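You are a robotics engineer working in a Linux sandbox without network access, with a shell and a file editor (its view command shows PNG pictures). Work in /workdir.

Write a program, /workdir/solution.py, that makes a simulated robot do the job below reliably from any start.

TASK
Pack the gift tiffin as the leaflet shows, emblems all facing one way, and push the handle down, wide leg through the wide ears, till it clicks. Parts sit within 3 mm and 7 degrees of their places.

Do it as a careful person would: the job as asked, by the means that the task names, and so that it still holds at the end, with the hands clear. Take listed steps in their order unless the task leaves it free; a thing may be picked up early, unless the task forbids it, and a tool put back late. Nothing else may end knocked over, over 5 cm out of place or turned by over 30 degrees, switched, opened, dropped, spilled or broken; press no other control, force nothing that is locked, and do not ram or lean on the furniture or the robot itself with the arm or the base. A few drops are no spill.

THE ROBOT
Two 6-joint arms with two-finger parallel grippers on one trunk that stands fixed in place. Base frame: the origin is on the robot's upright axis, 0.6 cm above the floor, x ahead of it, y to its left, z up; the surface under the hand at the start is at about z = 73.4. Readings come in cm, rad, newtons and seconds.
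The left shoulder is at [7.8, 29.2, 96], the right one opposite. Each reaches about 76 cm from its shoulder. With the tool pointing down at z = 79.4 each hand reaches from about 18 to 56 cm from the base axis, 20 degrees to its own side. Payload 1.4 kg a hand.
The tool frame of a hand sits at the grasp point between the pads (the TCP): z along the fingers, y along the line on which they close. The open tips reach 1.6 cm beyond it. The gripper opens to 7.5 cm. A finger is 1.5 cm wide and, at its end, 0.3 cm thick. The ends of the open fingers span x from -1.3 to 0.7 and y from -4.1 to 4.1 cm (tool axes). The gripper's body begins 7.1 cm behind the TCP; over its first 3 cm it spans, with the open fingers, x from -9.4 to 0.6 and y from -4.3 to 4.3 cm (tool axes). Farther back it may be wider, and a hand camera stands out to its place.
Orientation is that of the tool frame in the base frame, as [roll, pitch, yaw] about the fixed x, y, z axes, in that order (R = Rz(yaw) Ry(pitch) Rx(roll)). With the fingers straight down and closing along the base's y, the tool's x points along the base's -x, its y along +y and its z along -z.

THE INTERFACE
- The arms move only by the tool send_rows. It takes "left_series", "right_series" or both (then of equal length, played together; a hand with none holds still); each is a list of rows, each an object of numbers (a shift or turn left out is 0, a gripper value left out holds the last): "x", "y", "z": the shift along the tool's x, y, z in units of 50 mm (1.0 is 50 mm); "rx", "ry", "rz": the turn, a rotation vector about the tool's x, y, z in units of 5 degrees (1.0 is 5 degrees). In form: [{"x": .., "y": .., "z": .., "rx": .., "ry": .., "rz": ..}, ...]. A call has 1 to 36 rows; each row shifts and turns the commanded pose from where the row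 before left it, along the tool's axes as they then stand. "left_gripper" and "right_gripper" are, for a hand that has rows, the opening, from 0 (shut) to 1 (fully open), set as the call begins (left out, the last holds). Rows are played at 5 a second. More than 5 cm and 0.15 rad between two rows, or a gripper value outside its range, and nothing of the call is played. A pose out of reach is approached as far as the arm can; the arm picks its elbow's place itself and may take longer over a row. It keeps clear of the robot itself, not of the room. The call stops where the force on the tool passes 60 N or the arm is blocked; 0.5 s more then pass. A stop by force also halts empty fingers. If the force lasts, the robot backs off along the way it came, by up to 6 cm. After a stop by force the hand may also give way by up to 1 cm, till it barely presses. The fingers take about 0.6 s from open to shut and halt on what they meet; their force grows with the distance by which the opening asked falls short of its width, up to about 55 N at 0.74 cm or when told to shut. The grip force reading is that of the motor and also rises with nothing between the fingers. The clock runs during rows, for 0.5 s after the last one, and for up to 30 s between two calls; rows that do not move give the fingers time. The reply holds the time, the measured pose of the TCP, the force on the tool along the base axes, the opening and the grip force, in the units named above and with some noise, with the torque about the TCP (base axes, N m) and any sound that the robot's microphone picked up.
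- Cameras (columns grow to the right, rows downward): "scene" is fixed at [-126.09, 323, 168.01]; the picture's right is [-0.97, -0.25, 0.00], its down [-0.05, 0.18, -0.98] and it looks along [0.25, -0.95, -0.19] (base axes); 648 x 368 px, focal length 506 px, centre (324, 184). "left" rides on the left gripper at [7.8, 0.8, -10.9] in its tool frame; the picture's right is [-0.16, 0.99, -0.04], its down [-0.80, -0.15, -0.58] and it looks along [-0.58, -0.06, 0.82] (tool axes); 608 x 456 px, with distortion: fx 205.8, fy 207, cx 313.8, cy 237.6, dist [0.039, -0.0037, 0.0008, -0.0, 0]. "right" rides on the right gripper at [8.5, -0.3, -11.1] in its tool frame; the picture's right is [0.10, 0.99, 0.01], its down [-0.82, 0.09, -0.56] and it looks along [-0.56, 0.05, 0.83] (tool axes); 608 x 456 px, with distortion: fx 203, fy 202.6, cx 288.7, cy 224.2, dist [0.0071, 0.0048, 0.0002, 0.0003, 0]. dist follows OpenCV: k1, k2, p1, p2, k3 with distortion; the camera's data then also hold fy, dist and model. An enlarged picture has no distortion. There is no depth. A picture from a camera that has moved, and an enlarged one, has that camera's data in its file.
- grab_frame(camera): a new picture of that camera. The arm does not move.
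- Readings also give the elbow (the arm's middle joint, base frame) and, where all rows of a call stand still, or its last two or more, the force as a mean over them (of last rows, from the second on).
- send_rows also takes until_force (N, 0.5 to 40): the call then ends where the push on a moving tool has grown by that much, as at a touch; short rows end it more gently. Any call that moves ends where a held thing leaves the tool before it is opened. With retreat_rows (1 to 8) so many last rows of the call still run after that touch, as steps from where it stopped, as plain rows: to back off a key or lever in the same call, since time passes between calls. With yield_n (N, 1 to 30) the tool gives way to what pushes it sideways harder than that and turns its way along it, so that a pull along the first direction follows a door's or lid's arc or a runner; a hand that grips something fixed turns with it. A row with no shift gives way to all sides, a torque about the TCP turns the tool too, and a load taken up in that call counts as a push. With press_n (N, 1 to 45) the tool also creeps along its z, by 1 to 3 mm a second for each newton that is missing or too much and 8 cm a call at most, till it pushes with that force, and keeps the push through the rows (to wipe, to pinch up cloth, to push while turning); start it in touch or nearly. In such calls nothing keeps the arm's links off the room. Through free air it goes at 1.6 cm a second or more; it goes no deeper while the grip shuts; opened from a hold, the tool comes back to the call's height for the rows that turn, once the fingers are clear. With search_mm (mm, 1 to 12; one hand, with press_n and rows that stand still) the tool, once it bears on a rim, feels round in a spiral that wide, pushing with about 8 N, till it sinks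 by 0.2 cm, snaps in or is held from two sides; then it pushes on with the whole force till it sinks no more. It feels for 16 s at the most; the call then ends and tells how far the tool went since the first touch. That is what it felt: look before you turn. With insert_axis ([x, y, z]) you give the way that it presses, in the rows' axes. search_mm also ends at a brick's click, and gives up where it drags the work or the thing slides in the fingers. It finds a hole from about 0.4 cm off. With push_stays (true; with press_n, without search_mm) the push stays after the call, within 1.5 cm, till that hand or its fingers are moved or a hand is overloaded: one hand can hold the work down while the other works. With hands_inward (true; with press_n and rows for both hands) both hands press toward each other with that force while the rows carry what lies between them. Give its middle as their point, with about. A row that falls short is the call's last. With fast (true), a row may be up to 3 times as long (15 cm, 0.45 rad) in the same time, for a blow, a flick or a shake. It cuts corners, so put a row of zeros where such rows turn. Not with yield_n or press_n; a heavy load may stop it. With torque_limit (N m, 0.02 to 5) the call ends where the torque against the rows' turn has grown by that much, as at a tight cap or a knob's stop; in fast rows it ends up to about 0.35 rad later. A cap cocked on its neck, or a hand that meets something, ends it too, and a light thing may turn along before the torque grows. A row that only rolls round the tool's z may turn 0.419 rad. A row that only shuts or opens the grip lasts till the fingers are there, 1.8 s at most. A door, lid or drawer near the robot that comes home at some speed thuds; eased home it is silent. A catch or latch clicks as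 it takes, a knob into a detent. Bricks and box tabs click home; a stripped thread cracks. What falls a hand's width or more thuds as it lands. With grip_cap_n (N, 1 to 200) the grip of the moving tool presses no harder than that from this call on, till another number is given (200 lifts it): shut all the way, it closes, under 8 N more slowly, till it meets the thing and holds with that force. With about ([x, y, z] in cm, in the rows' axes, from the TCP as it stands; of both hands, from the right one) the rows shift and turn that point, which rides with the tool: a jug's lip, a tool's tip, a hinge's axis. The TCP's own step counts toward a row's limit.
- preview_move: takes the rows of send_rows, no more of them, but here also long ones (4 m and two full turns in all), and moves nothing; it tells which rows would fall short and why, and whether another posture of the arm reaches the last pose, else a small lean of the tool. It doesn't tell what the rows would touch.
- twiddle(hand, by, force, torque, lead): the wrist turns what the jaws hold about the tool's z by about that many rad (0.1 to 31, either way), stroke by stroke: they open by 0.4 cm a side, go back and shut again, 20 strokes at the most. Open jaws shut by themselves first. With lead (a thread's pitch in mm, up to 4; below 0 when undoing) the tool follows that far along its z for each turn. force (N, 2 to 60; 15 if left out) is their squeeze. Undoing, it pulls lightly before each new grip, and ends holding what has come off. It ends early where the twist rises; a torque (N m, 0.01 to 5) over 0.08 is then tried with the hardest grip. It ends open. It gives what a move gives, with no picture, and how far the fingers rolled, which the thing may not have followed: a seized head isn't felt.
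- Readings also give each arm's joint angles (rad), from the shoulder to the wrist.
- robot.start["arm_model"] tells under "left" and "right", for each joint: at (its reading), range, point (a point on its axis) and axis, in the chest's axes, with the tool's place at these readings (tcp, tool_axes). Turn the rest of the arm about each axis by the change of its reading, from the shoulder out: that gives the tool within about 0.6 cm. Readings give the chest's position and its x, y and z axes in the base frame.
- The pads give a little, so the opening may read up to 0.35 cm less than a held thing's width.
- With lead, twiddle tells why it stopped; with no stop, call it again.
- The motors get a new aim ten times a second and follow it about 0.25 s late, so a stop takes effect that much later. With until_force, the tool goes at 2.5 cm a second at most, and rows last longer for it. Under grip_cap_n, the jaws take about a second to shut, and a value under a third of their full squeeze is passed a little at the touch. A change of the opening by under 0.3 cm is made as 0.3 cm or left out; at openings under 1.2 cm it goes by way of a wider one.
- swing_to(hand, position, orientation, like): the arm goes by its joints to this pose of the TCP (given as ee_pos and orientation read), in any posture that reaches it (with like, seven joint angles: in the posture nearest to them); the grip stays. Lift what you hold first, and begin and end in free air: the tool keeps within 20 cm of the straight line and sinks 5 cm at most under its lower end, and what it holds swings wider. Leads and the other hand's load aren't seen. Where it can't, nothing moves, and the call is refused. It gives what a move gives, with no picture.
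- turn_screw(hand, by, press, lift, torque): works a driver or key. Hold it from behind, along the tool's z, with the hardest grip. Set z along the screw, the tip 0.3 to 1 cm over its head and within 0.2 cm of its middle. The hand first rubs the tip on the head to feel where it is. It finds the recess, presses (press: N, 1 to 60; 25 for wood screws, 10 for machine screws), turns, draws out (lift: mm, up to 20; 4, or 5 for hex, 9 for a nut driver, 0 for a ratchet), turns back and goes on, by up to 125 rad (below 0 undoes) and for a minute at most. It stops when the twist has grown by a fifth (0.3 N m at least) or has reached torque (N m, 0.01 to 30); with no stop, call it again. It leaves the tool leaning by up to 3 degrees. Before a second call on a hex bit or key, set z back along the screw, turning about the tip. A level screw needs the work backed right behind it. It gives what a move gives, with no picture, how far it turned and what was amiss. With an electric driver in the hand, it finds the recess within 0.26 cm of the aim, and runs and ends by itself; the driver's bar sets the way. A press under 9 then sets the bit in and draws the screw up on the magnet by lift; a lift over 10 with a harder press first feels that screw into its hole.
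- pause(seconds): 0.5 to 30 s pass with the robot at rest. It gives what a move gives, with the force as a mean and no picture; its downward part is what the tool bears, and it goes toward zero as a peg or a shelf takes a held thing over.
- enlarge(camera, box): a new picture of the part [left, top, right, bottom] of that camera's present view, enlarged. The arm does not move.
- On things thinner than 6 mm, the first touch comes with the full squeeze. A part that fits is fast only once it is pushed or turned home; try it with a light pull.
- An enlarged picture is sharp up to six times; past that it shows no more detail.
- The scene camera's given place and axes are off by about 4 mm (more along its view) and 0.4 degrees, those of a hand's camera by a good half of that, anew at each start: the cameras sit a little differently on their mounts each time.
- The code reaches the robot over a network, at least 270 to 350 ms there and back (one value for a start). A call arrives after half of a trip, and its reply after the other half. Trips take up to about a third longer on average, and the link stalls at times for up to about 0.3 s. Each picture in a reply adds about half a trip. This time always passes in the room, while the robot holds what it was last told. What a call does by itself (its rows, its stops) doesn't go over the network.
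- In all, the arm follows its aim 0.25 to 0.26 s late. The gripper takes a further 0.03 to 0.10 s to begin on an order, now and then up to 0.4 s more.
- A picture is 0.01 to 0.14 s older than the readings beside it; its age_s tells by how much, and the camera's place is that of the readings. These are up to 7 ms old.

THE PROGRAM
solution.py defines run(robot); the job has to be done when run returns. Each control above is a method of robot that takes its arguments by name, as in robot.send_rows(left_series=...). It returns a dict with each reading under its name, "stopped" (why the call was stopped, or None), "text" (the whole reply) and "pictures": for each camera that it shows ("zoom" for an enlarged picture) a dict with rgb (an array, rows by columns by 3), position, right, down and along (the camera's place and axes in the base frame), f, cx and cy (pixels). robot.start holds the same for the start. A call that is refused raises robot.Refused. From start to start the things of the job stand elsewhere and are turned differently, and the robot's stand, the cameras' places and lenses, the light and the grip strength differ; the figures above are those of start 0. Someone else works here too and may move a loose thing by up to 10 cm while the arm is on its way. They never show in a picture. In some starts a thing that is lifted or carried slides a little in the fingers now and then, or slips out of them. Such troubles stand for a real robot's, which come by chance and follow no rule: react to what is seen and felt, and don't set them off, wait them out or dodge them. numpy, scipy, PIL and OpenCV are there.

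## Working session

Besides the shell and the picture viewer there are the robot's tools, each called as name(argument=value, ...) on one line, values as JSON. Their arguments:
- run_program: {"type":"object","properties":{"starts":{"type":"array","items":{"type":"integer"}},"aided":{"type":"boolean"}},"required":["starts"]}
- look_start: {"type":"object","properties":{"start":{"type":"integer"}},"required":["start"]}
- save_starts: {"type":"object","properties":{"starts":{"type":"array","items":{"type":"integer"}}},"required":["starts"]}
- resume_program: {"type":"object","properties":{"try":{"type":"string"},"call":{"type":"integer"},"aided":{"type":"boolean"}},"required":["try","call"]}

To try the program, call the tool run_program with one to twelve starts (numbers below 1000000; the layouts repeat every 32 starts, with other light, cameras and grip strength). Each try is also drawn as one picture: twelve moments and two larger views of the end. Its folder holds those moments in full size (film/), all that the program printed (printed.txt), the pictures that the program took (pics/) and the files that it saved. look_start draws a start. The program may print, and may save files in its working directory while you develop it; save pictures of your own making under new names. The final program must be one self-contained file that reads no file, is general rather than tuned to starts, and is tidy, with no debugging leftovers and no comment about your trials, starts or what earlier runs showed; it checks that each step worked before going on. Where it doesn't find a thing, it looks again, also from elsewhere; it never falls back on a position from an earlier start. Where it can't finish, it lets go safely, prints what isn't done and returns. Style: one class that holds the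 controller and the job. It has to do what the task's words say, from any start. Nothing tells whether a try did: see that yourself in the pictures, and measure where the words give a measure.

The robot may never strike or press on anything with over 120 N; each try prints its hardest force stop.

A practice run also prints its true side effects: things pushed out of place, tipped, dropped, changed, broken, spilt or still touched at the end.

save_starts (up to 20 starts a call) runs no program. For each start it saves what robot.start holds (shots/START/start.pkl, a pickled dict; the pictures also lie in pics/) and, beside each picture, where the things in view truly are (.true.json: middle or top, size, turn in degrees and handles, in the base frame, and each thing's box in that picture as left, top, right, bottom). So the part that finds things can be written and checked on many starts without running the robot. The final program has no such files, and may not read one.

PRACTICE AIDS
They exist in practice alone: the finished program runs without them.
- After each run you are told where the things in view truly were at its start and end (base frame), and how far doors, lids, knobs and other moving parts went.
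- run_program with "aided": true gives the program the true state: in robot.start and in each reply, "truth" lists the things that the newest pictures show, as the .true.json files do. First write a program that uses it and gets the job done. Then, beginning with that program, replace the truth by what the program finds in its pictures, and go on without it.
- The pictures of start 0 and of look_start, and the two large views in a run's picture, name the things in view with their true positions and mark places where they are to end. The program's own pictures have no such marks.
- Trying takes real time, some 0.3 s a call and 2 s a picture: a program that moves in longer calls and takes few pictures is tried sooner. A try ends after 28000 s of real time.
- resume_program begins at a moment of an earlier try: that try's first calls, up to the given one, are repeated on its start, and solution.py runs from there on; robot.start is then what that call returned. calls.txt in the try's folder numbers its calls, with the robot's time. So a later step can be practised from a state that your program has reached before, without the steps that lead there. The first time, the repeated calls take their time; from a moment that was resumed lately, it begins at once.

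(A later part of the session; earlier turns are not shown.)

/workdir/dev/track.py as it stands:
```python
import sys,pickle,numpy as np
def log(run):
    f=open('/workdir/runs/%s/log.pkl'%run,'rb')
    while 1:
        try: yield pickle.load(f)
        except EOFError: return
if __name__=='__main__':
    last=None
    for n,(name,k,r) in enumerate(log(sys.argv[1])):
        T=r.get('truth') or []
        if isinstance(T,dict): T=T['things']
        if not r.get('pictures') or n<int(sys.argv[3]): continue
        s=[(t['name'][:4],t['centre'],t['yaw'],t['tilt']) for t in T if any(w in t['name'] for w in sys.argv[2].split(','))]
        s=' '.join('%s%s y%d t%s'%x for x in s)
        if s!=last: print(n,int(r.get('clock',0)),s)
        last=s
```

```bash
cd /workdir && cat src/e_vision.py; cat dev/harness.py; cat dev/ed.py; cat dev/sum.sh
```

```text
# ---------------------------------------------------------------- Pictures

# How far from an outline edges are sought, in cm, round after round.
SPREADS = (0.2, 0.14, 0.1, 0.07, 0.05, 0.04, 0.04)


def make_view(picture):
    """A picture as brightness and two colour differences.

    `clear` marks what is not known to be covered, and `unsure` what may be covered all the same.
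    """
    rgb = np.asarray(picture["rgb"], np.float32)
    red, green, blue = cv2.split(np.sqrt(rgb / max(float(np.percentile(rgb, 80)), 40.0) + 0.03))
    image = cv2.merge([(red + green + blue) / 3, red - green, (red + green) / 2 - blue])
    return Record(rgb=rgb, image=cv2.GaussianBlur(image, (0, 0), 0.8), focal=picture["f"],
                  centre=np.array([picture["cx"], picture["cy"]]) - 0.5,
                  clear=np.pad(np.ones(np.subtract(rgb.shape[:2], 8), np.uint8), 4),
                  unsure=np.zeros(rgb.shape[:2], np.uint8))


def camera_of(picture):
    axes = Rotation.from_matrix(np.c_[picture["right"], picture["down"], picture["along"]])
    return from_vector([*picture["position"], *axes.as_rotvec()])


def project(view, points):
    return points[..., :2] / np.maximum(points[..., 2:], 0.5) * view.focal + view.centre


def pixels_at(image, pixels):
    column, row = np.moveaxis(np.rint(pixels).astype(int), -1, 0)
    return image[row.clip(0, image.shape[0] - 1), column.clip(0, image.shape[1] - 1)]


def area_of(view, solids, margin):
    """The pixels that convex solids, given in the camera's frame, cover with a margin in cm."""
    area = np.zeros_like(view.clear)
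    for corners in solids:
        if (corners[:, 2] > 1).any():
            hull = cv2.convexHull(project(view, corners).astype(np.int32))
            width = int(2 * abs(margin) * view.focal / max(corners[:, 2].mean(), 8)) + 1
            cv2.fillConvexPoly(area, hull, 1)
            cv2.polylines(area, [hull], True, int(margin > 0), width)
    return area


def hidden_by(planes, points, eye):
    near = points @ planes[:, :3].T + planes[:, 3] - 0.04
    far = planes[:, :3] @ eye + planes[:, 3] - 0.04
    share = near / np.where(near == far, 1e-9, near - far)
    enter = np.where(near > 0, np.where(far > 0, 2, share), 0).max(axis=1)
    leave = np.where((near <= 0) & (far > 0), share, 1).min(axis=1)
    return enter < leave


def outline(view, shape, pose, above):
    """The edges that a shape shows above a height of its own, and where they lie in the view."""
    eye = inv(pose)[:3, 3]
    facing = np.einsum("nij,nj->ni", shape.faces, unit(eye - shape.points))
    contour = facing.prod(axis=1) < 0
    crease = (facing.min(axis=1) > 0.15) & (shape.faces.prod(axis=1).sum(axis=1) < 0.3)
    below = shape.rim[1] - 0.3 if shape.rim else np.inf
    heights = shape.points[:, 2]
    keep = np.flatnonzero((contour | crease) & (heights > above) & (heights < below))
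    for index, planes in enumerate(shape.planes):
        others = keep[shape.solid[keep] != index]
        keep = np.setdiff1d(keep, others[hidden_by(planes, shape.points[others], eye)])
    points, tangents, solid = shape.points[keep], shape.tangents[keep], shape.solid[keep]
    weight = np.where(contour[keep], 1.0, 0.5)
    if shape.rim:
        ring = lathe([shape.rim], 96)
        along = unit(np.cross([0, 0, 1], ring))
        across = unit(np.cross(along, eye - ring))
        across *= np.c_[0.095 * norm(across[:, :2], axis=1) + 0.08 * abs(across[:, 2])]
        points = np.r_[points, ring + across, ring - across]
        tangents = np.r_[tangents, along, -along]
        solid, weight = np.r_[solid, [-1] * 192], np.r_[weight, [1.0] * 192]
    seen = apply(pose, points)
    pixels = project(view, seen)
    along = unit(project(view, apply(pose, points + 0.01 * tangents)) - pixels)
    return Record(points=points, seen=seen, pixels=pixels, along=along, solid=solid,
                  across=along[:, ::-1] * [-1, 1], dark=solid < 0,
                  weight=weight * norm(np.cross(tangents, unit(eye - points)), axis=1))


def edge_field(image, faint=0.02):
    """For each pixel, the doubled direction of its edge and the direction of rising brightness."""
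    image = cv2.GaussianBlur(image, (0, 0), 0.7)
    gx, gy = cv2.Sobel(image, -1, 1, 0) / 8, cv2.Sobel(image, -1, 0, 1) / 8
    xx, yy, xy = (gx * gx).sum(axis=2), (gy * gy).sum(axis=2), (gx * gy).sum(axis=2)
    energy = xx + yy + faint**2
    return np.dstack([(xx - yy) / energy, 2 * xy / energy,
                      gx[..., 0] / np.sqrt(energy), gy[..., 0] / np.sqrt(energy)])


def edge_pattern(across, dark):
    """What edge_field() holds on an edge with the given normal, or on the side of a dark band."""
    x, y = across.T
    return np.where(np.c_[dark], np.c_[0 * across, across], np.c_[x*x - y*y, 2*x*y, 0 * across])


def coarse_field(view, cell, faint):
    """The edge field of the view's clear part, with cells of so many pixels."""
    image, clear = [cv2.resize(layer, None, fx=1 / cell, fy=1 / cell, interpolation=cv2.INTER_AREA)
                    for layer in (view.image, view.clear)]
    return edge_field(image, faint) * clear[..., None]


def outline_scores(view, shape, poses, grain):
    """For many similar poses, how well the outline lies on edges, seen at a grain in cm."""
    edges = outline(view, shape, poses.reshape(-1, 4, 4)[0], -1)
    cell = max(1.0, grain * view.focal / edges.seen[:, 2].mean())
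    cells = (project(view, apply(poses, edges.points[::2])) + 0.5) / cell - 0.5
    pattern = edge_pattern(edges.across, edges.dark) * np.c_[edges.weight]
    return np.einsum("...ek,ek", pixels_at(coarse_field(view, cell, 0.007), cells), pattern[::2])


def slide_outline(view, shape, poses, reach, above):
    """Each pose slid across the view to where its outline fits best; the best ones first."""
    depths = apply(poses, shape.middle)[:, 0, 2]
    cell = max(1.0, 0.11 * view.focal / depths.mean())
    span = int(reach * view.focal / depths.mean() / cell) + 1
    field = np.pad(coarse_field(view, cell, 0.02), [[2 * span], [2 * span], [0]])
    found = []
    for pose, depth in zip(poses, depths):
        edges = outline(view, shape, pose, above)
        cells = np.rint((edges.pixels + 0.5) / cell - 0.5).astype(int) + span
        pattern = np.float32(edge_pattern(edges.across, edges.dark) * np.c_[edges.weight])
        inside = ((cells >= 0) & (cells + 2 * span < field.shape[1::-1])).all(axis=1)
        score = np.zeros((2 * span + 1, 2 * span + 1), np.float32)
        for (x, y), wanted in zip(cells[inside], pattern[inside]):
            score += field[y:y + 2 * span + 1, x:x + 2 * span + 1] @ wanted
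        offset = np.subtract(cv2.minMaxLoc(score)[3], span) * cell * depth / view.focal
        found.append((score.max() / edges.weight.sum(), shift(*offset) @ pose))
    return [pose for _, pose in sorted(found, key=lambda entry: -entry[0])]


def nearest_edges(view, edges, spread):
    """For each point of an outline, the pixels across it to a picture edge, and how sure it is."""
    steps = np.arange(-int(2.5 * spread) - 4, int(2.5 * spread) + 5.0)
    line = edges.pixels[:, None] + edges.across[:, None] * steps[:, None]
    profile = np.mean([cv2.remap(view.image, np.float32(line + side * edges.along[:, None]), None,
                                 cv2.INTER_LINEAR, borderMode=cv2.BORDER_REPLICATE)
                       for side in (-3, -1.5, 0, 1.5, 3)], axis=0)
    slope = gaussian_filter1d(profile, 1.0, axis=1, order=1, mode="nearest")
    size = norm(slope, axis=2)
    before, here, after = size[:, :-2], size[:, 1:-1], size[:, 2:]
    peak = (here > before) & (here >= after) & (here > 0.006)
    peak &= ~np.c_[edges.dark] | (slope[:, 1:-1, 0] > 0)
    merit = peak * here / (here + 0.03) * np.exp(-0.5 * (steps[1:-1] / spread)**2)
    best = np.arange(len(merit)), merit.argmax(axis=1)
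    before, here, after, peak = before[best], here[best], after[best], peak[best]
    fraction = 0.5 * (before - after) / np.minimum(before - 2 * here + after, -1e-9)
    return steps[1:-1][best[1]] + peak * fraction, peak * here / (here + 0.015)


def snap_outline(view, shape, pose, above, doubt, spreads=SPREADS):
    """Draws an outline onto the picture's edges; doubt is how far it may turn about each axis."""
    first = pose
    for spread in spreads:
        edges = outline(view, shape, pose, above)
        zoom = view.focal / np.maximum(edges.seen[:, 2], 3)
        width = max(1.5, spread * zoom.mean())
        offset, sure = nearest_edges(view, edges, width)
        shown = edges.weight * pixels_at(view.clear, edges.pixels)
        rays = (edges.pixels - view.centre) / view.focal
        normals = np.c_[edges.across, -(edges.across * rays).sum(axis=1)]
        miss = offset / zoom / norm(normals, axis=1).clip(1)
        normals = unit(normals) @ pose[:3, :3]
        slopes = np.c_[normals, np.cross(edges.points, normals)]
        spring = np.r_[[0.02] * 3, (2.5 * spread / np.array(doubt))**2]
        back, step = difference(inv(pose) @ first, np.eye(4)), np.zeros(6)
        for _ in range(5):
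            weight = sure * shown / (1 + ((miss - slopes @ step) * 2 * zoom / width)**2)**2
            information = slopes.T @ (slopes * weight[:, None])
            step = np.linalg.solve(information + np.diag(spring),
                                   slopes.T @ (weight * miss) + spring * back)
        pose = pose @ from_vector(step)
    close = np.exp(-((miss - slopes @ step) / np.maximum(0.06, 1.4 / zoom))**4)
    met = shown * close * (sure > 0)
    shown = np.where(pixels_at(view.unsure, edges.pixels), met, shown)
    return Record(pose=pose, information=information / 0.12**2, merit=(met - 0.45 * shown).sum(),
                  support=met.sum() / max(shown.sum(), 1), shown=shown.sum() / edges.weight.sum())


def fit_shape(view, shape, guesses, reach, lean, above, halves=(0,)):
    """The best fit of a shape within reach of any guessed pose, leaning about that far from it.

    A shape with a wide and a narrow end is also tried turned, near each of the given angles; the
    result's `rival` is then the worst of those fits. With no angle, the fit is only a rough one.
    """
    def nearer(pose, distances):
        return shift(*np.outer(unit(apply(pose, shape.middle)[0]), distances)) @ pose

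    def best(poses):
        doubt = lean, lean, 0.001 if shape.turns is None else 0.1
        return max((snap_outline(view, shape, pose, above, doubt) for pose in poses),
                   key=lambda fit: fit.merit)

    stride = 0.015 * norm(apply(guesses[0], shape.middle))
    count = int(np.clip(reach / stride / 2, 1, 3))
    distances = 2 * stride * np.arange(-count, count + 1)
    poses = np.concatenate([nearer(pose, distances) for pose in guesses])
    pose = slide_outline(view, shape, poses, reach, above)[0]
    poses = slide_outline(view, shape, nearer(pose, stride * np.arange(-2, 3)), 0.5, above)
    if not halves:
        return best(poses[:1])
    fit = best([best([*poses[:3], guesses[0]]).pose])
    if shape.turns is not None:
        poses = slide_outline(view, shape, fit.pose @ turn(Z, shape.turns), 0, above)[:3]
        fits = sorted((best(np.array([fit.pose, *poses]) @ turn(Z, half)) for half in halves),
                      key=lambda fit: fit.merit)
        return Record(**vars(fits[-1]), rival=fits[0])
    return fit


def paint_of(view, shape, pose):
    """The median colour of a shape's painted surface, or None where too little of it shows."""
    pixels = project(view, apply(pose, shape.paint))
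    facing = (unit(inv(pose)[:3, 3] - shape.paint) * shape.facing).sum(axis=1)
    shown = (facing > max(0.1, 0.6 * facing.max())) & (pixels_at(view.clear, pixels) > 0)
    return np.median(pixels_at(view.rgb, pixels[shown]), axis=0) if shown.sum() > 7 else None


def tint_of(rgb, table):
    """Red over green, green over blue and half the brightness, as logarithms against the table."""
    logs = np.log((rgb + 5) / (table + 5))
    return logs @ np.array([[1, 0, 1 / 6], [-1, 1, 1 / 6], [0, -1, 1 / 6]])


def likeness(tint, paint):
    """From 0 to 1, how well a tint agrees with a paint that may be paler or deeper."""
    share = tint[..., :2] @ paint[:2] / norm(paint[:2])**2
    off = norm(tint - share.clip(0.5, 1.6)[..., None] * paint, axis=-1)
    return (4 * share - 0.8).clip(0, 1) * np.exp(-0.5 * (off / 0.25)**2)


def ring_scores(image, clear, radius):
    """For each pixel, the share of a circle round it that has edges along it."""
    y, x = np.mgrid[-int(radius) - 4:int(radius) + 5, -int(radius) - 4:int(radius) + 5]
    band = np.exp(-0.5 * (np.hypot(x, y) - radius)**2 / 1.1**2)
    field, twice = edge_field(image) * clear[..., None], 2 * np.arctan2(y, x)
    return sum(cv2.filter2D(field[..., k], -1, band * wave(twice) / band.sum())
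               for k, wave in enumerate((np.cos, np.sin)))




# ================================================================ DEV HARNESS
import pickle as _pk, time as _time, traceback as _tb, os as _os, sys as _sys
np.set_printoptions(precision=2, suppress=True, linewidth=200)
_KEY = {"deep tin": "deep", "first choco tub": "choco", "second choco tub": "choco", "yellow tin": "yellow", "cheese tub": "cheese",
        "red tin": "red", "jam tub": "jam", "lid": "lid", "handle": "handle"}
_H = Record(n=0, truth=[], clock=0.0, pic=0, job=None, fits=[], depth=0)


def _f(v, d=2):
    return "[" + " ".join(("%." + str(d) + "f") % x for x in np.ravel(v)) + "]"


def _say(*a):
    with open("trace.txt", "a") as f:
        print("%4d %4.0f" % (_H.n, _H.clock), " " * _H.depth, *a, file=f)


class _Proxy:
    def __init__(s, robot):
        s.r, s.start, s.Refused = robot, robot.start, robot.Refused
        s.f = open("log.pkl", "wb") if "offline" not in vars(robot) else None
        s.keep("start", {}, robot.start)

    def keep(s, name, k, r):
        if s.f:
            _pk.dump((name, k, r), s.f)
            s.f.flush()
        _H.clock = r.get("clock", _H.clock)
        if r.get("pictures"):
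            _H.truth = r.get("truth") or []
            if isinstance(_H.truth, dict):
                _H.truth = _H.truth.get("things", [])

    def __getattr__(s, name):
        def call(**k):
            _H.n += 1
            try:
                r = getattr(s.r, name)(**k)
            except s.Refused as e:
                s.keep(name, k, {"refused": str(e)})
                raise
            s.keep(name, k, r)
            for l in r.get("text", "").split("\n"):
                if "heard" in l or "out of reach" in l or "stopped" in l:
                    _say("!!", l[:200])
            return r
        return call


def _true(thing, pose):
    c = [t for t in _H.truth if _KEY[thing.name] in t["name"] and "stand" not in t["name"]]
    if not c:
        return ""
    h = thing.shape.height
    mid = apply(pose, [0, 0, h / 2 * _H.job.scale])[0]
    t = min(c, key=lambda t: norm(t["centre"] - mid))
    e = "" if thing.shape.turns is None else " dyaw %.1f" % ((yaw_of(pose) / DEG - t["yaw"] + 180) % 360 - 180)
    return "ERR" + _f(mid - t["centre"]) + e + (" tilt %s" % t["tilt"] if t.get("tilt") else "")


def _wrap(name, after=None, before=None, deep=0):
    if not hasattr(TiffinPacker, name):
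        return
    old = getattr(TiffinPacker, name)

    def new(self, *a, **k):
        _H.job = self
        if before:
            before(self, *a, **k)
        _H.depth += deep
        try:
            r = old(self, *a, **k)
        except Exception as e:
            if not hasattr(e, "said"):
                e.said = 1
                _say("RAISE in", name, e, "" if isinstance(e, RuntimeError) else _tb.format_exc())
            raise
        finally:
            _H.depth -= deep
        if after:
            after(self, r, *a, **k)
        return r
    setattr(TiffinPacker, name, new)


_fit_shape = fit_shape


def fit_shape(view, shape, guesses, reach, lean, above, halves=(0,), **k):
    fit = _fit_shape(view, shape, guesses, reach, lean, above, halves, **k)
    _H.fit = fit
    if halves:
        im = (255 * (view.rgb[:, :, ::-1] / max(np.percentile(view.rgb, 99), 100)).clip(0, 1) ** .7 * (.75 + .25 * view.clear[..., None])).astype(np.uint8)
        im = np.ascontiguousarray(im)
        e = outline(view, shape, fit.pose, above)
        z = view.focal / e.seen[:, 2].clip(3)
        o, s = nearest_edges(view, e, max(1.5, .04 * z.mean()))
        for u, g, c in zip(e.pixels, (s > 0) & (abs(o) < np.maximum(.06 * z, 1.4)), pixels_at(view.clear, e.pixels)):
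            cv2.circle(im, tuple(int(x) for x in np.rint(u * 16).clip(-1e6, 1e6)), 20, (255, 128, 0) if not c else (0, 255, 0) if g else (0, 0, 255), -1, cv2.LINE_AA, 4)
        _H.pic += 1
        cv2.imwrite("fit_%04d_%03d.jpg" % (_H.n, _H.pic), im[::-1, ::-1])
    return fit


def _ps(P):
    return _f(P[:3, 3]) + " y%.1f l%.1f" % (yaw_of(P) / DEG, lean_of(P) / DEG)


def _fs():
    f = _H.fit
    return "sup %.2f sh %.2f" % (f.support, f.shown) + (" lead %.0f" % (f.merit - f.rival.merit) if hasattr(f, "rival") else "")


def _save(self, *a, **k):
    d = {k: v for k, v in vars(self).items() if k != "robot"}
    for arm in self.arms:
        arm.lens.rgb = arm.lens.image = None
    shapes = {id(v): n for n, v in globals().items() if isinstance(v, Record) and n.isupper() and n[0] != "_"}
    with open("state_%04d.pkl" % _H.n, "wb") as f:
        p = _pk.Pickler(f)
        p.persistent_id = lambda o: shapes.get(id(o))
        p.dump(d)


_wrap("measure", lambda s, r, view, thing, *a, **k: _say("see" if r else "NOT", view.arm.name[0], thing.name, _fs(), *([
    "#%d" % thing.spot, _ps(thing.pose), "mf %.0f/%d s%.3f t%.2f" % (s.misfit, len(s.sightings), s.scale, s.table), _true(thing, thing.pose)] if r else [])))
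_wrap("measure_load", lambda s, r, view, *a, **k: _say("load", view.arm.load.name, _fs(), _ps(view.arm.load.pose), "moved",
      _f(difference(view.arm.hold, _H.hold) / [1, 1, 1, DEG, DEG, DEG]), "w%.2f" % s.width(view.arm), _true(view.arm.load, view.arm.load.pose)),
      lambda s, view, *a, **k: setattr(_H, "hold", view.arm.hold))
_wrap("settle", lambda s, r, arm, goal, *a, **k: _say("settled in", _H.n - _H.n0, _f(s.miss(arm, goal) / [1, 1, 1, DEG, DEG, DEG]), "F", _f(s.reading[arm.name + "_ft_force"], 0)),
      lambda s, *a, **k: setattr(_H, "n0", _H.n))
_wrap("step", lambda s, r, arm, goal, *a, **k: _say("   .", _f(s.miss(arm, goal) / [1, 1, 1, DEG, DEG, DEG]), "z%.1f" % goal[2, 3], "F", _f(s.reading[arm.name + "_ft_force"], 0), "w%.2f" % s.width(arm)))
_wrap("travel", lambda s, r, arm, goal, *a, **k: _say("went", arm.name[0], _f(goal[:3, 3], 1), "q", _f(arm.wanted), "miss", _f(s.miss(arm, goal) / [1, 1, 1, DEG, DEG, DEG], 1)))
_wrap("pick", None, lambda s, thing, plan, room: _say("PICK", thing.name, plan.arm.name, "cost %.1f tilt %.0f" % (plan.cost, 180 - lean_of(thing.pose @ plan.grasp) / DEG), "to", _ps(plan.goal)), 1)
_wrap("choose_site", lambda s, r: _say("SITE", _ps(r), "model", _f(s.model[:2], 3), *[_f(s.model[a.columns] * ([1e3] * 6 + [1e4] * 6 + [10] * 6 + [1e3] * 3), 0) for a in s.arms]))
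def _rel(s, thing):
    t = [[t for t in _H.truth if _KEY[x.name] in t["name"] and "stand" not in t["name"]] for x in (thing, s.base)]
    if not all(t):
        return ""
    a = min(t[0], key=lambda t: norm(t["centre"] - apply(thing.pose, [0, 0, thing.shape.height / 2])[0]))
    return "TRUE" + _f(np.subtract(a["centre"], t[1][0]["centre"])[:2], 1) + " dz%.1f y%.0f t%s" % (a["foot_top_z"][0] - t[1][0]["foot_top_z"][0] - thing.level * s.scale, a["yaw"] - t[1][0]["yaw"], a["tilt"])


_wrap("is_seated", lambda s, r, thing: _say("SEATED" if r else "UNSEATED", thing.name, _f(difference(thing.pose, s.seat_of(thing))[:3]), "yaw %.1f lean %.1f" % ((yaw_of(thing.pose) - yaw_of(s.base.pose)) / DEG, lean_of(thing.pose) / DEG), _rel(s, thing)))
_wrap("send", lambda s, r, arm, *a, **k: "bear_down" in [f.name for f in _tb.extract_stack(limit=5)] and _say("push", _f(s.miss(arm, s.aim(arm)) / [1, 1, 1, DEG, DEG, DEG]), _f(s.reading[arm.name + "_ft_force"], 0)))


_wrap("finish", lambda s, r, thing: thing.shape is LID and _say("LIDGAP %.2f %.1f" % ((thing.pose - s.seat_of(thing))[2, 3], lean_of(thing.pose) / DEG), _rel(s, thing)))


def _count(s):
    _H.troubles = getattr(_H, "troubles", 0) + 1
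    if _H.troubles > MAX_TROUBLES:
        raise SystemExit


MAX_TROUBLES = 8
_wrap("recover", None, _count)
_wrap("advance", None, _save)
for _n in "search put_down stack thread press let_go recover inspect slide nudge set_aside".split():
    _wrap(_n, None, lambda s, *a, _n=_n, **k: _say(_n.upper()), 1)
for _n in "bring look route send follow advance".split():
    _wrap(_n)
def _tints(s, r):
    _H.truth = [t for c in ("scene",) for t in s.robot.grab_frame(camera=c).get("truth", [])]
    _say("FOUND", *["%s%s%s" % (t.name[:3], _f(t.pose[:2, 3], 0), "" if t.shape.turns is None else "%.0f/%.0f" % (yaw_of(t.pose) / DEG, t.lead)) for t in s.things], "calls", _H.n, "mf %.0f/%d" % (s.misfit, len(s.sightings)))
    if SURVEY_ONLY:
        raise SystemExit


SURVEY_ONLY = False
_wrap("tell_apart", _tints)
_run = run
RESUME = None


def run(robot):
    proxy = _Proxy(robot)
    t = _time.process_time()
    try:
        if RESUME:
            job = TiffinPacker.__new__(TiffinPacker)
            u = _pk.Unpickler(__import__("io").BytesIO(__import__("zlib").decompress(__import__("base64").b64decode(RESUME[1]))))
            u.persistent_load = lambda n: globals()[n]
            vars(job).update(u.load(), robot=proxy)
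            _H.n = RESUME[0]
            for t_ in job.things:
                vars(t_).setdefault("catch_side", 0)
            TiffinPacker.seat_camera = lambda s, arm: None
            job.pack()
        else:
            _run(proxy)
    except SystemExit:
        return
    except Exception:
        print("EXC", repr(_sys.exc_info()[1]), [(f.name, f.lineno) for f in _tb.extract_tb(_sys.exc_info()[2]) if f.name != "new"])
    _say("END cpu %.0f" % (_time.process_time() - t))
def sub(p,*pairs):
    import glob
    p=glob.glob('/workdir/src/'+p+'*.py')[0] if len(p)==1 else '/workdir/'+p
    s=open(p).read()
    for a,b in zip(pairs[::2],pairs[1::2]):
        if isinstance(a,tuple):
            assert s.count(a[0])==1,(a,s.count(a[0]))
            i=s.index(a[0]);j=s.index(a[1],i+1) if a[1] else len(s);s=s[:i]+b+s[j:]
        else:
            assert s.count(a)==1,(a,s.count(a));s=s.replace(a,b)
    open(p,'w').write(s)
#!/bin/sh
# sum.sh RUNGLOB [pattern]
for d in runs/$1; do echo "== $d"; grep "${2:-SEATED\|RAISE\|!!\|NUDGE\|SLIDE\|SET_ASIDE}" $d/trace.txt | grep -v "heard: snap" | sed 's/  */ /g; s/ yaw [^ ]* lean 0.0 / /; s/choco //' | cut -c1-${W:-120}; done
```

```bash
cd /workdir && grep -v "   \. " runs/042_start68/trace.txt | head -40 | cut -c1-190
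```

```text
   4   10  went l [32.1 20.4 98.4] q [-0.26 0.24 -0.01 1.43 0.00 -0.61] miss [0.0 0.1 -0.1 0.3 0.2 0.4]
   4   10  SEARCH
   6   10   see l first choco tub sup 0.98 sh 1.00 #0 [56.94 2.82 74.08] y0.1 l0.0 mf 0/1 s1.002 t74.08 ERR[6.74 -15.38 -0.77]
   7   10   see l second choco tub sup 0.96 sh 0.62 #1 [51.16 19.44 73.89] y0.1 l0.0 mf 1/2 s0.997 t73.90 ERR[0.96 1.24 -0.97]
   8   10   see l cheese tub sup 0.94 sh 1.00 #2 [36.09 24.51 73.87] y0.0 l0.0 mf 1/3 s0.997 t73.87 ERR[-12.51 -1.89 -0.98]
   9   10   see l jam tub sup 0.88 sh 1.00 #3 [49.08 28.15 73.85] y-0.0 l0.0 mf 1/4 s0.997 t73.86 ERR[-5.22 25.75 -1.00]
  10   10   see l yellow tin sup 0.96 sh 1.00 lead 28 #4 [27.76 56.59 73.77] y121.7 l0.0 mf 3/5 s0.994 t73.79 ERR[-2.34 1.69 -1.05] dyaw 3.7
  11   24  went l [32.4 12.5 100.8] q [-0.52 0.08 0.06 1.17 -0.00 -0.61] miss [0.2 -0.1 0.0 0.0 -0.6 0.0]
  12   24  see l jam tub sup 0.89 sh 1.00 #3 [48.89 27.98 73.77] y-1.9 l0.1 mf 7/6 s1.010 t73.78 ERR[-5.42 25.58 -1.07]
  13   24  see l first choco tub sup 0.90 sh 1.00 #0 [55.24 3.03 73.96] y-2.3 l0.1 mf 10/7 s1.006 t73.88 ERR[5.04 -15.17 -0.88]
  14   24  see l jam tub sup 0.94 sh 1.00 #3 [48.41 27.94 73.86] y-2.0 l0.0 mf 11/8 s1.006 t73.88 ERR[-5.89 25.54 -0.98]
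  14   24  SEARCH
  16   24   see l deep tin sup 0.90 sh 1.00 lead 1 #5 [52.47 42.65 73.98] y-90.9 l0.1 mf 17/9 s0.991 t74.11 ERR[-0.23 1.95 -0.80] dyaw 1.1
  17   24   NOT l handle sup 0.73 sh 1.00 lead 38
  18   24   RAISE in measure matmul: Input operand 1 does not have enough dimensions (has 0, gufunc core with signature (n?,k),(k,m?)->(n?,m?) requires 1) Traceback (most recent call last):
  File "solution.py", line 1871, in new
    r = old(self, *a, **k)
  File "solution.py", line 918, in measure
    fits = [self.match(view, thing, [guess], reach, lean) for guess in guesses]
            ~~~~~~~~~~^^^^^^^^^^^^^^^^^^^^^^^^^^^^^^^^^^^
  File "solution.py", line 904, in match
    agrees = thing.lead and fit.pose[:3, 0] @ self.in_view(view, thing.pose)[:3, 0]
                                              ~~~~~~~~~~~~^^^^^^^^^^^^^^^^^^
  File "solution.py", line 806, in in_view
    return stretched(inv(view.camera) @ pose, 1 / self.scale)
                     ~~~~~~~~~~~~~~~~~^~~~~~
ValueError: matmul: Input operand 1 does not have enough dimensions (has 0, gufunc core with signature (n?,k),(k,m?)->(n?,m?) requires 1)

  18   24  RECOVER
  20   37  went l [31.5 21.4 98.8] q [-0.26 0.24 -0.01 1.43 0.00 -0.61] miss [-0.0 0.1 0.0 0.1 0.6 -0.4]
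  21   37  see l jam tub sup 0.83 sh 1.00 #3 [48.28 28.08 74.13] y-2.3 l0.1 mf 20/10 s0.994 t74.15 ERR[-6.01 25.67 -0.73]
  22   37  see l first choco tub sup 0.98 sh 1.00 #0 [54.71 3.36 74.14] y-2.9 l0.1 mf 22/11 s0.994 t74.18 ERR[4.51 -14.84 -0.72]
  23   37  see l yellow tin sup 0.94 sh 1.00 lead 27 #4 [28.41 57.30 74.20] y119.3 l0.2 mf 24/12 s0.994 t74.19 ERR[-1.68 2.40 -0.62] dyaw 1.3
  23   37  SEARCH
  25   37   see l red tin sup 0.89 sh 1.00 lead 20 #6 [46.11 69.53 74.19] y130.6 l0.1 mf 24/13 s0.994 t74.19 ERR[-1.29 3.23 -0.62] dyaw 0.6
  26   47  went l [31.7 13.2 101.1] q [-0.52 0.08 0.06 1.17 -0.00 -0.61] miss [0.1 -0.0 0.2 -0.0 -0.5 -0.5]
  27   47  see l jam tub sup 0.90 sh 1.00 #3 [48.41 27.96 74.22] y-2.5 l0.0 mf 25/14 s0.995 t74.19 ERR[-5.89 25.56 -0.64]
  28   47  see l first choco tub sup 0.92 sh 1.00 #0 [54.74 3.26 74.34] y-3.0 l0.1 mf 26/15 s0.991 t74.25 ERR[4.54 -14.94 -0.52]
  29   47  see l deep tin sup 0.84 sh 1.00 lead 16 #5 [52.38 42.62 74.20] y-91.1 l0.1 mf 29/16 s0.986 t74.30 ERR[-0.32 1.92 -0.60] dyaw 0.9
  29   47  SEARCH
```

```bash
cd /workdir/dev && export OMP_NUM_THREADS=1 && cat tubtrack.py && python3 tubtrack.py "042*" | cut -c1-220
```

```text
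from track import *
import glob,os
for d in sorted(glob.glob('/workdir/runs/'+sys.argv[1])):
    run=os.path.basename(d);S={}
    for n,(name,k,r) in enumerate(log(run)):
        T=r.get('truth') or []
        if isinstance(T,dict): T=T['things']
        if not r.get('pictures'): continue
        g=lambda w:[np.array(t['centre']) for t in T if w in t['name']]
        for w,tin in (('choco','deep'),('cheese','yellow'),('jam','red')):
            for c in g(w):
                for b in g(tin):
                    v=c-b
                    if np.hypot(*v[:2])<2 and v[2]<(1.5 if w=='choco' else .1):
                        key=w+('1' if v[2]<0 else '2')*(w=='choco');s=S.setdefault(key,[])
                        if not s or np.hypot(*(v[:2]-s[-1][1]))>.15: s.append((n,v[:2]))
                        S[key+'_']=n,v[:2]
    print(run,*['%s:%s>%d(%.1f %.1f)'%(k,' '.join('%d(%.1f %.1f)'%(n,*v) for n,v in s),S[k+'_'][0],*S[k+'_'][1]) for k,s in S.items() if k[-1]!='_' and (len(s)>1 or np.hypot(*S[k+'_'][1])>.21)],sep='\n    ')
042_start66
    choco2:84(-0.2 0.1) 93(-0.1 -0.1) 102(0.0 0.1) 222(0.1 -0.1)>414(0.1 0.0)
    choco1:116(0.2 0.1) 141(-0.1 0.0)>414(0.0 0.0)
042_start68
042_start72
042_start73
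    choco2:103(-0.1 0.0) 146(0.1 0.0)>366(0.1 -0.1)
042_start74
    choco2:102(-0.2 0.1) 181(0.1 0.0)>405(0.1 0.0)
    choco1:106(0.1 0.0) 133(-0.2 0.1)>405(-0.1 0.1)
042_start75
    choco2:80(0.2 0.0) 114(0.0 0.0)>352(0.1 0.1)
    choco1:87(0.2 0.0)>352(0.2 0.1)
042_start76
    choco2:86(0.0 -0.2) 104(0.0 0.0) 201(-0.2 -0.1) 213(0.1 0.1)>454(0.0 0.1)
    choco1:95(0.0 0.1) 113(-0.2 0.1)>454(-0.2 0.2)
042_start77
    choco2:85(0.1 0.1) 147(0.4 0.0) 165(0.1 0.0)>380(0.1 0.0)
042_start78
    choco2:106(-0.1 -0.2) 168(-0.1 0.0)>390(0.0 -0.1)
    choco1:108(-0.1 0.0) 113(-0.1 -0.2) 138(0.1 0.0)>390(0.2 -0.1)
042_start79
042_start80
    choco2:99(-0.1 0.0) 249(0.1 -0.1)>353(0.0 -0.1)
042_start81
    choco2:79(-0.1 -0.1) 142(0.1 -0.1) 155(0.3 0.1) 195(0.0 0.1)>420(0.1 0.0)
    choco1:85(0.1 0.0) 178(0.1 0.2)>420(0.1 0.2)
```

```bash
cd /workdir/dev && export OMP_NUM_THREADS=1 && cat nudges.py tubs.py; cd /workdir; for r in 04*; do :; done; grep -H "SEATED first" runs/04[0-2]*/trace.txt runs/03[5-9]*/trace.txt | sed 's/runs\///; s/\/trace.txt:/ /; s/  */ /g; s/ yaw.*TRUE/ TRUE/; s/ dz.*//; s/first choco tub//'
```

```text
import sys,glob,re,numpy as np
for d in sorted(sum([glob.glob('/workdir/runs/'+a) for a in sys.argv[1:]],[])):
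    try: v=[np.array(m.split()[:2],float) for m in re.findall(r'SEATED first choco tub \[(.*?)\]',open(d+'/trace.txt').read())]
    except: continue
    o=['%.2f>(%.2f %.2f)'%(np.hypot(*a),-(b@a)/np.hypot(*a),(a[0]*b[1]-a[1]*b[0])/np.hypot(*a)) for a,b in zip(v,v[1:])]
    if o: print(d[-12:],*o)
import sys,glob,re,numpy as np
D={}
for p in sorted(glob.glob('/workdir/runs/%s/trace.txt'%sys.argv[1])):
    for l in open(p):
        m=re.search(r'SEATED (.*?) tub \[(.*?)\].*TRUE\[(.*?)\]',l)
        if m: D.setdefault(m.group(1),[]).append([*map(float,m.group(2).split()[:2]),*map(float,m.group(3).split())])
for k,v in D.items():
    v=np.array(v);n=np.linalg.norm
    print(k,len(v),'err mean',(v[:,:2]-v[:,2:]).mean(0).round(2),'sd',(v[:,:2]-v[:,2:]).std(0).round(2),'true mean',v[:,2:].mean(0).round(2))
    print('  ',*['%.2f/%.2f'%x for x in sorted(zip(n(v[:,:2],axis=1),n(v[:,2:],axis=1)))])
041_start64 90 195 SEATED  [-0.00 0.01 0.00] TRUE[0.0 0.1]
041_start65 96 191 SEATED  [-0.03 -0.04 0.00] TRUE[0.0 0.1]
041_start66 92 195 SEATED  [-0.10 -0.07 0.00] TRUE[0.0 0.0]
041_start67 93 206 SEATED  [-0.07 -0.11 0.00] TRUE[0.0 -0.2]
041_start68 96 208 SEATED  [0.04 -0.02 0.00] TRUE[0.0 0.0]
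041_start69 111 229 SEATED  [-0.06 -0.05 0.00] TRUE[-0.1 0.1]
041_start70 137 278 UNSEATED  [-0.05 -0.24 0.00] TRUE[0.1 -0.1]
041_start70 160 332 SEATED  [0.07 -0.03 0.00] TRUE[0.1 0.1]
041_start71 113 239 SEATED  [-0.05 -0.16 0.00] TRUE[0.0 -0.1]
042_start66 116 234 UNSEATED  [0.20 0.04 0.00] TRUE[0.2 0.1]
042_start66 141 285 SEATED  [-0.06 -0.06 0.00] TRUE[-0.1 0.0]
042_start72 125 274 SEATED  [0.02 -0.10 0.00] TRUE[0.0 -0.1]
042_start73 114 247 SEATED  [-0.05 0.00 0.00] TRUE[-0.1 0.0]
042_start74 111 234 UNSEATED  [0.21 -0.00 0.00] TRUE[0.1 0.0]
042_start74 133 281 SEATED  [-0.08 0.06 0.00] TRUE[-0.2 0.1]
042_start75 87 191 SEATED  [0.19 0.04 0.00] TRUE[0.2 0.0]
042_start76 118 240 UNSEATED  [-0.17 0.16 0.00] TRUE[-0.2 0.2]
042_start76 140 290 UNSEATED  [-0.14 0.16 0.00] TRUE[-0.1 0.1]
042_start76 161 332 SEATED  [-0.12 0.13 0.00] TRUE[-0.1 0.2]
042_start77 96 180 SEATED  [0.07 0.00 0.00] TRUE[0.1 0.1]
042_start78 113 240 UNSEATED  [-0.06 -0.22 0.00] TRUE[-0.1 -0.2]
042_start78 138 300 SEATED  [0.07 -0.01 0.00] TRUE[0.1 0.0]
042_start79 92 195 SEATED  [-0.01 0.01 0.00] TRUE[0.1 0.1]
042_start80 106 208 SEATED  [0.03 -0.03 0.00] TRUE[0.0 0.0]
042_start81 92 186 UNSEATED  [0.19 -0.03 0.00] TRUE[0.1 0.0]
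042_start81 113 231 SEATED  [0.05 0.04 0.00] TRUE[0.0 0.1]
035_start32 85 186 SEATED  [0.03 -0.06 0.00] TRUE[0.1 0.0]
035_start33 124 266 SEATED  [0.04 -0.06 0.00] TRUE[0.1 0.0]
035_start34 67 147 UNSEATED  [0.10 -0.14 0.00] TRUE[0.1 -0.1]
035_start34 89 194 SEATED  [-0.05 0.06 0.00] TRUE[0.0 0.1]
035_start35 83 183 UNSEATED  [0.01 -0.19 0.00] TRUE[0.0 -0.1]
035_start35 108 239 UNSEATED  [0.08 0.17 0.00] TRUE[0.1 0.2]
035_start35 129 285 SEATED  [-0.01 0.05 0.00] TRUE[0.0 0.1]
035_start36 109 224 SEATED  [0.15 -0.00 0.00] TRUE[0.1 0.0]
035_start37 86 202 SEATED  [-0.06 0.02 0.00] TRUE[-0.1 0.0]
035_start38 100 220 SEATED  [-0.03 0.04 0.00] TRUE[0.0 0.0]
035_start39 107 246 SEATED  [-0.04 -0.04 0.00] TRUE[0.0 0.0]
035_start40 148 333 UNSEATED  [0.11 -0.13 0.00] TRUE[0.1 -0.1]
035_start40 176 396 UNSEATED  [-0.17 0.15 0.00] TRUE[-0.2 0.2]
035_start40 198 448 SEATED  [0.17 -0.04 0.00] TRUE[0.2 0.0]
035_start41 133 316 SEATED  [-0.01 -0.05 0.00] TRUE[0.0 0.0]
035_start42 114 253 SEATED  [0.05 0.01 0.00] TRUE[0.0 0.0]
035_start43 91 197 SEATED  [0.04 -0.03 0.00] TRUE[0.0 -0.1]
036_start44 86 187 SEATED  [-0.04 -0.07 0.00] TRUE[0.0 -0.1]
036_start45 88 180 UNSEATED  [-0.44 -0.41 0.00] TRUE[-0.4 -0.4]
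036_start45 116 233 UNSEATED  [0.23 0.05 0.00] TRUE[0.2 0.0]
036_start45 141 289 SEATED  [0.04 -0.02 0.00] TRUE[-0.1 0.0]
036_start46 93 198 UNSEATED  [-0.21 0.17 0.00] TRUE[-0.2 0.3]
036_start46 115 244 SEATED  [0.15 -0.12 0.00] TRUE[0.1 -0.1]
036_start47 84 179 UNSEATED  [0.01 -0.30 0.00] TRUE[0.0 -0.3]
036_start47 106 223 UNSEATED  [0.01 -0.30 0.00] TRUE[0.0 -0.3]
036_start47 130 270 SEATED  [0.05 0.02 0.00] TRUE[0.1 0.1]
036_start49 85 185 UNSEATED  [0.09 -0.18 0.00] TRUE[0.1 -0.1]
036_start49 110 239 SEATED  [-0.07 -0.00 0.00] TRUE[-0.1 0.0]
036_start51 90 183 SEATED  [0.11 -0.04 0.00] TRUE[0.2 -0.1]
036_start53 94 200 UNSEATED  [0.08 -0.23 0.00] TRUE[0.1 -0.2]
036_start53 121 256 SEATED  [-0.04 0.08 0.00] TRUE[-0.1 0.1]
036_start54 105 228 SEATED  [0.02 -0.09 0.00] TRUE[0.0 0.0]
036_start55 117 255 UNSEATED  [-0.03 0.35 0.00] TRUE[0.0 0.4]
036_start55 120 261 UNSEATED  [0.02 0.42 0.00] TRUE[0.0 0.4]
036_start55 123 267 UNSEATED  [0.04 0.40 0.00] TRUE[0.0 0.4]
036_start55 126 276 UNSEATED  [0.00 0.31 0.00] TRUE[0.0 0.4]
036_start55 129 287 UNSEATED  [-0.02 0.45 0.00] TRUE[0.0 0.4]
036_start55 132 295 UNSEATED  [0.00 0.35 0.00] TRUE[0.0 0.4]
036_start55 135 303 UNSEATED  [-0.02 0.46 0.00] TRUE[0.0 0.4]
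036_start55 138 308 UNSEATED  [-0.02 0.36 0.00] TRUE[0.0 0.4]
036_start56 92 206 SEATED  [0.03 0.08 0.00] TRUE[0.1 0.1]
036_start59 122 289 SEATED  [0.12 0.11 0.00] TRUE[0.1 0.1]
036_start62 90 197 SEATED  [-0.10 -0.08 0.00] TRUE[-0.1 0.0]
037_start48 102 212 UNSEATED  [-0.19 -0.02 0.00] TRUE[-0.2 0.0]
037_start48 120 250 SEATED  [-0.12 -0.03 0.00] TRUE[-0.2 0.0]
037_start50 95 222 SEATED  [0.05 -0.03 0.00] TRUE[0.1 0.0]
037_start52 106 215 SEATED  [-0.10 -0.02 0.00] TRUE[-0.1 0.0]
037_start55 100 219 SEATED  [0.06 0.01 0.00] TRUE[0.0 0.0]
037_start57 105 215 SEATED  [-0.02 -0.04 0.00] TRUE[0.0 0.0]
037_start58 94 204 SEATED  [-0.04 0.01 0.00] TRUE[0.0 0.0]
037_start59 83 179 SEATED  [-0.14 0.08 0.00] TRUE[-0.1 0.0]
037_start60 84 188 SEATED  [-0.04 -0.04 -0.00] TRUE[0.0 0.0]
037_start61 113 238 SEATED  [0.07 -0.06 0.00] TRUE[0.1 -0.1]
037_start63 67 143 SEATED  [0.04 -0.05 0.00] TRUE[0.1 0.0]
```

```bash
cd /workdir && awk '$1>=228 && $1<=252' runs/042_start80/trace.txt | cut -c1-170
```

```text
 228  442      . [0.07 0.00 0.01 0.06 -0.04 0.14] z79.3 F [0 -0 2] w7.50
 228  442   settled in 1 [0.07 0.00 0.01 0.06 -0.04 0.14] F [0 -0 2]
 229  443      . [-0.01 -0.01 0.00 0.06 -0.04 0.02] z77.9 F [-0 -1 2] w7.50
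 230  445      . [0.07 -0.01 0.02 0.03 -0.14 0.14] z76.9 F [-2 1 1] w7.50
 230  445   settled in 1 [0.07 -0.01 0.02 0.03 -0.14 0.14] F [-2 1 1]
 232  450      . [-0.01 -0.06 0.31 0.23 0.16 -0.05] z78.9 F [-0 -0 -4] w5.34
 233  452      . [-0.10 0.01 0.13 0.21 0.16 0.07] z82.9 F [1 -1 -2] w5.34
 234  452   load jam tub sup 1.00 sh 0.74 [38.08 6.64 79.36] y0.6 l0.1 moved [-0.00 0.00 0.00 0.00 -0.00 -0.00] w5.34 ERR[0.88 0.04 0.10]
 234  452  STACK
 235  457   went l [43.9 27.0 96.9] q [-0.05 0.18 0.14 0.87 -0.05 0.06] miss [-0.2 -0.2 -0.1 -0.3 0.9 -1.4]
 236  457   load jam tub sup 0.98 sh 0.74 [44.75 27.12 93.51] y6.6 l0.9 moved [0.00 0.00 0.00 -0.00 -0.00 -0.00] w5.34 ERR[1.13 -0.09 -0.15] tilt 1
 236  457   see l red tin sup 0.94 sh 0.62 lead 0 #18 [44.32 27.02 84.58] y-34.6 l0.0 mf 152/65 s0.994 t73.46 ERR[1.22 -0.08 -0.13] dyaw -0.6
 237  460      . [0.22 -0.11 -0.01 0.03 -0.77 0.10] z94.8 F [1 -0 3] w5.34
 238  462      . [0.08 0.01 0.17 -0.01 -0.30 0.22] z94.8 F [4 -0 1] w5.34
 238  462   settled in 2 [0.08 0.01 0.17 -0.01 -0.30 0.22] F [4 -0 1]
 239  462   load jam tub sup 0.98 sh 0.74 [44.27 26.99 91.17] y5.5 l0.3 moved [0.00 0.00 0.00 0.00 -0.00 0.00] w5.34 ERR[1.08 -0.21 -0.09]
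 239  462   see l red tin sup 0.94 sh 0.73 lead 0 #18 [44.32 26.86 84.60] y-34.8 l0.1 mf 155/66 s0.994 t73.46 ERR[1.22 -0.23 -0.12] dyaw -0.8
 240  464      . [0.14 -0.03 0.05 0.01 -0.54 0.25] z92.9 F [-3 0 1] w5.26
 241  466      . [0.00 0.02 -0.16 0.05 -0.20 0.37] z91.4 F [1 1 3] w5.26
 242  468      . [-0.03 -0.05 -0.10 0.04 -0.31 0.25] z89.9 F [1 -0 2] w5.26
 243  468   load jam tub sup 0.83 sh 0.40 [44.37 26.93 86.98] y5.4 l0.8 moved [-0.19 -0.01 -0.42 0.14 0.49 -0.08] w5.26 ERR[0.99 -0.17 1.12] tilt 1
 243  468   see l red tin sup 0.94 sh 0.71 lead 0 #18 [44.28 26.92 84.57] y-34.7 l0.0 mf 156/67 s0.994 t73.46 ERR[1.18 -0.17 -0.14] dyaw -0.7
 244  470      . [-0.88 0.13 -0.67 0.28 1.84 0.24] z88.8 F [-2 1 15] w5.26
 245  472      . [-0.89 0.15 -0.55 0.39 3.44 0.31] z88.8 F [-1 0 17] w5.26
 245  472   RAISE in settle the left hand bears on something 
 245  472  RECOVER
 247  476      . [0.23 0.03 0.86 0.18 0.08 0.42] z94.8 F [-0 -0 -3] w5.26
 247  476  STACK
 248  479   went l [43.7 27.0 96.3] q [-0.06 0.17 0.18 0.83 -0.05 0.05] miss [0.1 0.1 0.8 0.2 0.0 0.3]
 249  479   load jam tub sup 0.97 sh 0.83 [44.19 26.84 91.22] y5.3 l3.1 moved [0.62 -0.02 1.12 0.01 3.12 -0.01] w5.26 ERR[1.27 -0.26 -0.15] tilt 3
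 249  479   see l red tin sup 0.92 sh 0.72 lead 0 #18 [44.36 26.89 84.61] y-34.7 l0.1 mf 157/68 s0.994 t73.46 ERR[1.16 -0.21 -0.11] dyaw -0.7
 250  482      . [0.40 0.05 0.22 -0.10 -0.53 0.30] z95.6 F [5 0 1] w5.26
 251  483      . [0.10 -0.04 -0.02 -0.05 -0.14 0.19] z95.6 F [-6 -0 -2] w5.26
 251  483   settled in 2 [0.10 -0.04 -0.02 -0.05 -0.14 0.19] F [-6 -0 -2]
 252  483   load jam tub sup 0.96 sh 0.83 [44.29 26.94 91.36] y5.5 l0.1 moved [-0.00 0.00 -0.00 -0.00 -0.00 -0.00] w5.26 ERR[1.30 -0.16 -0.20]
 252  483   see l red tin sup 0.95 sh 0.70 lead 0 #18 [44.35 26.98 84.56] y-34.7 l0.0 mf 158/69 s0.994 t73.46 ERR[1.15 -0.12 -0.15] dyaw -0.7
```

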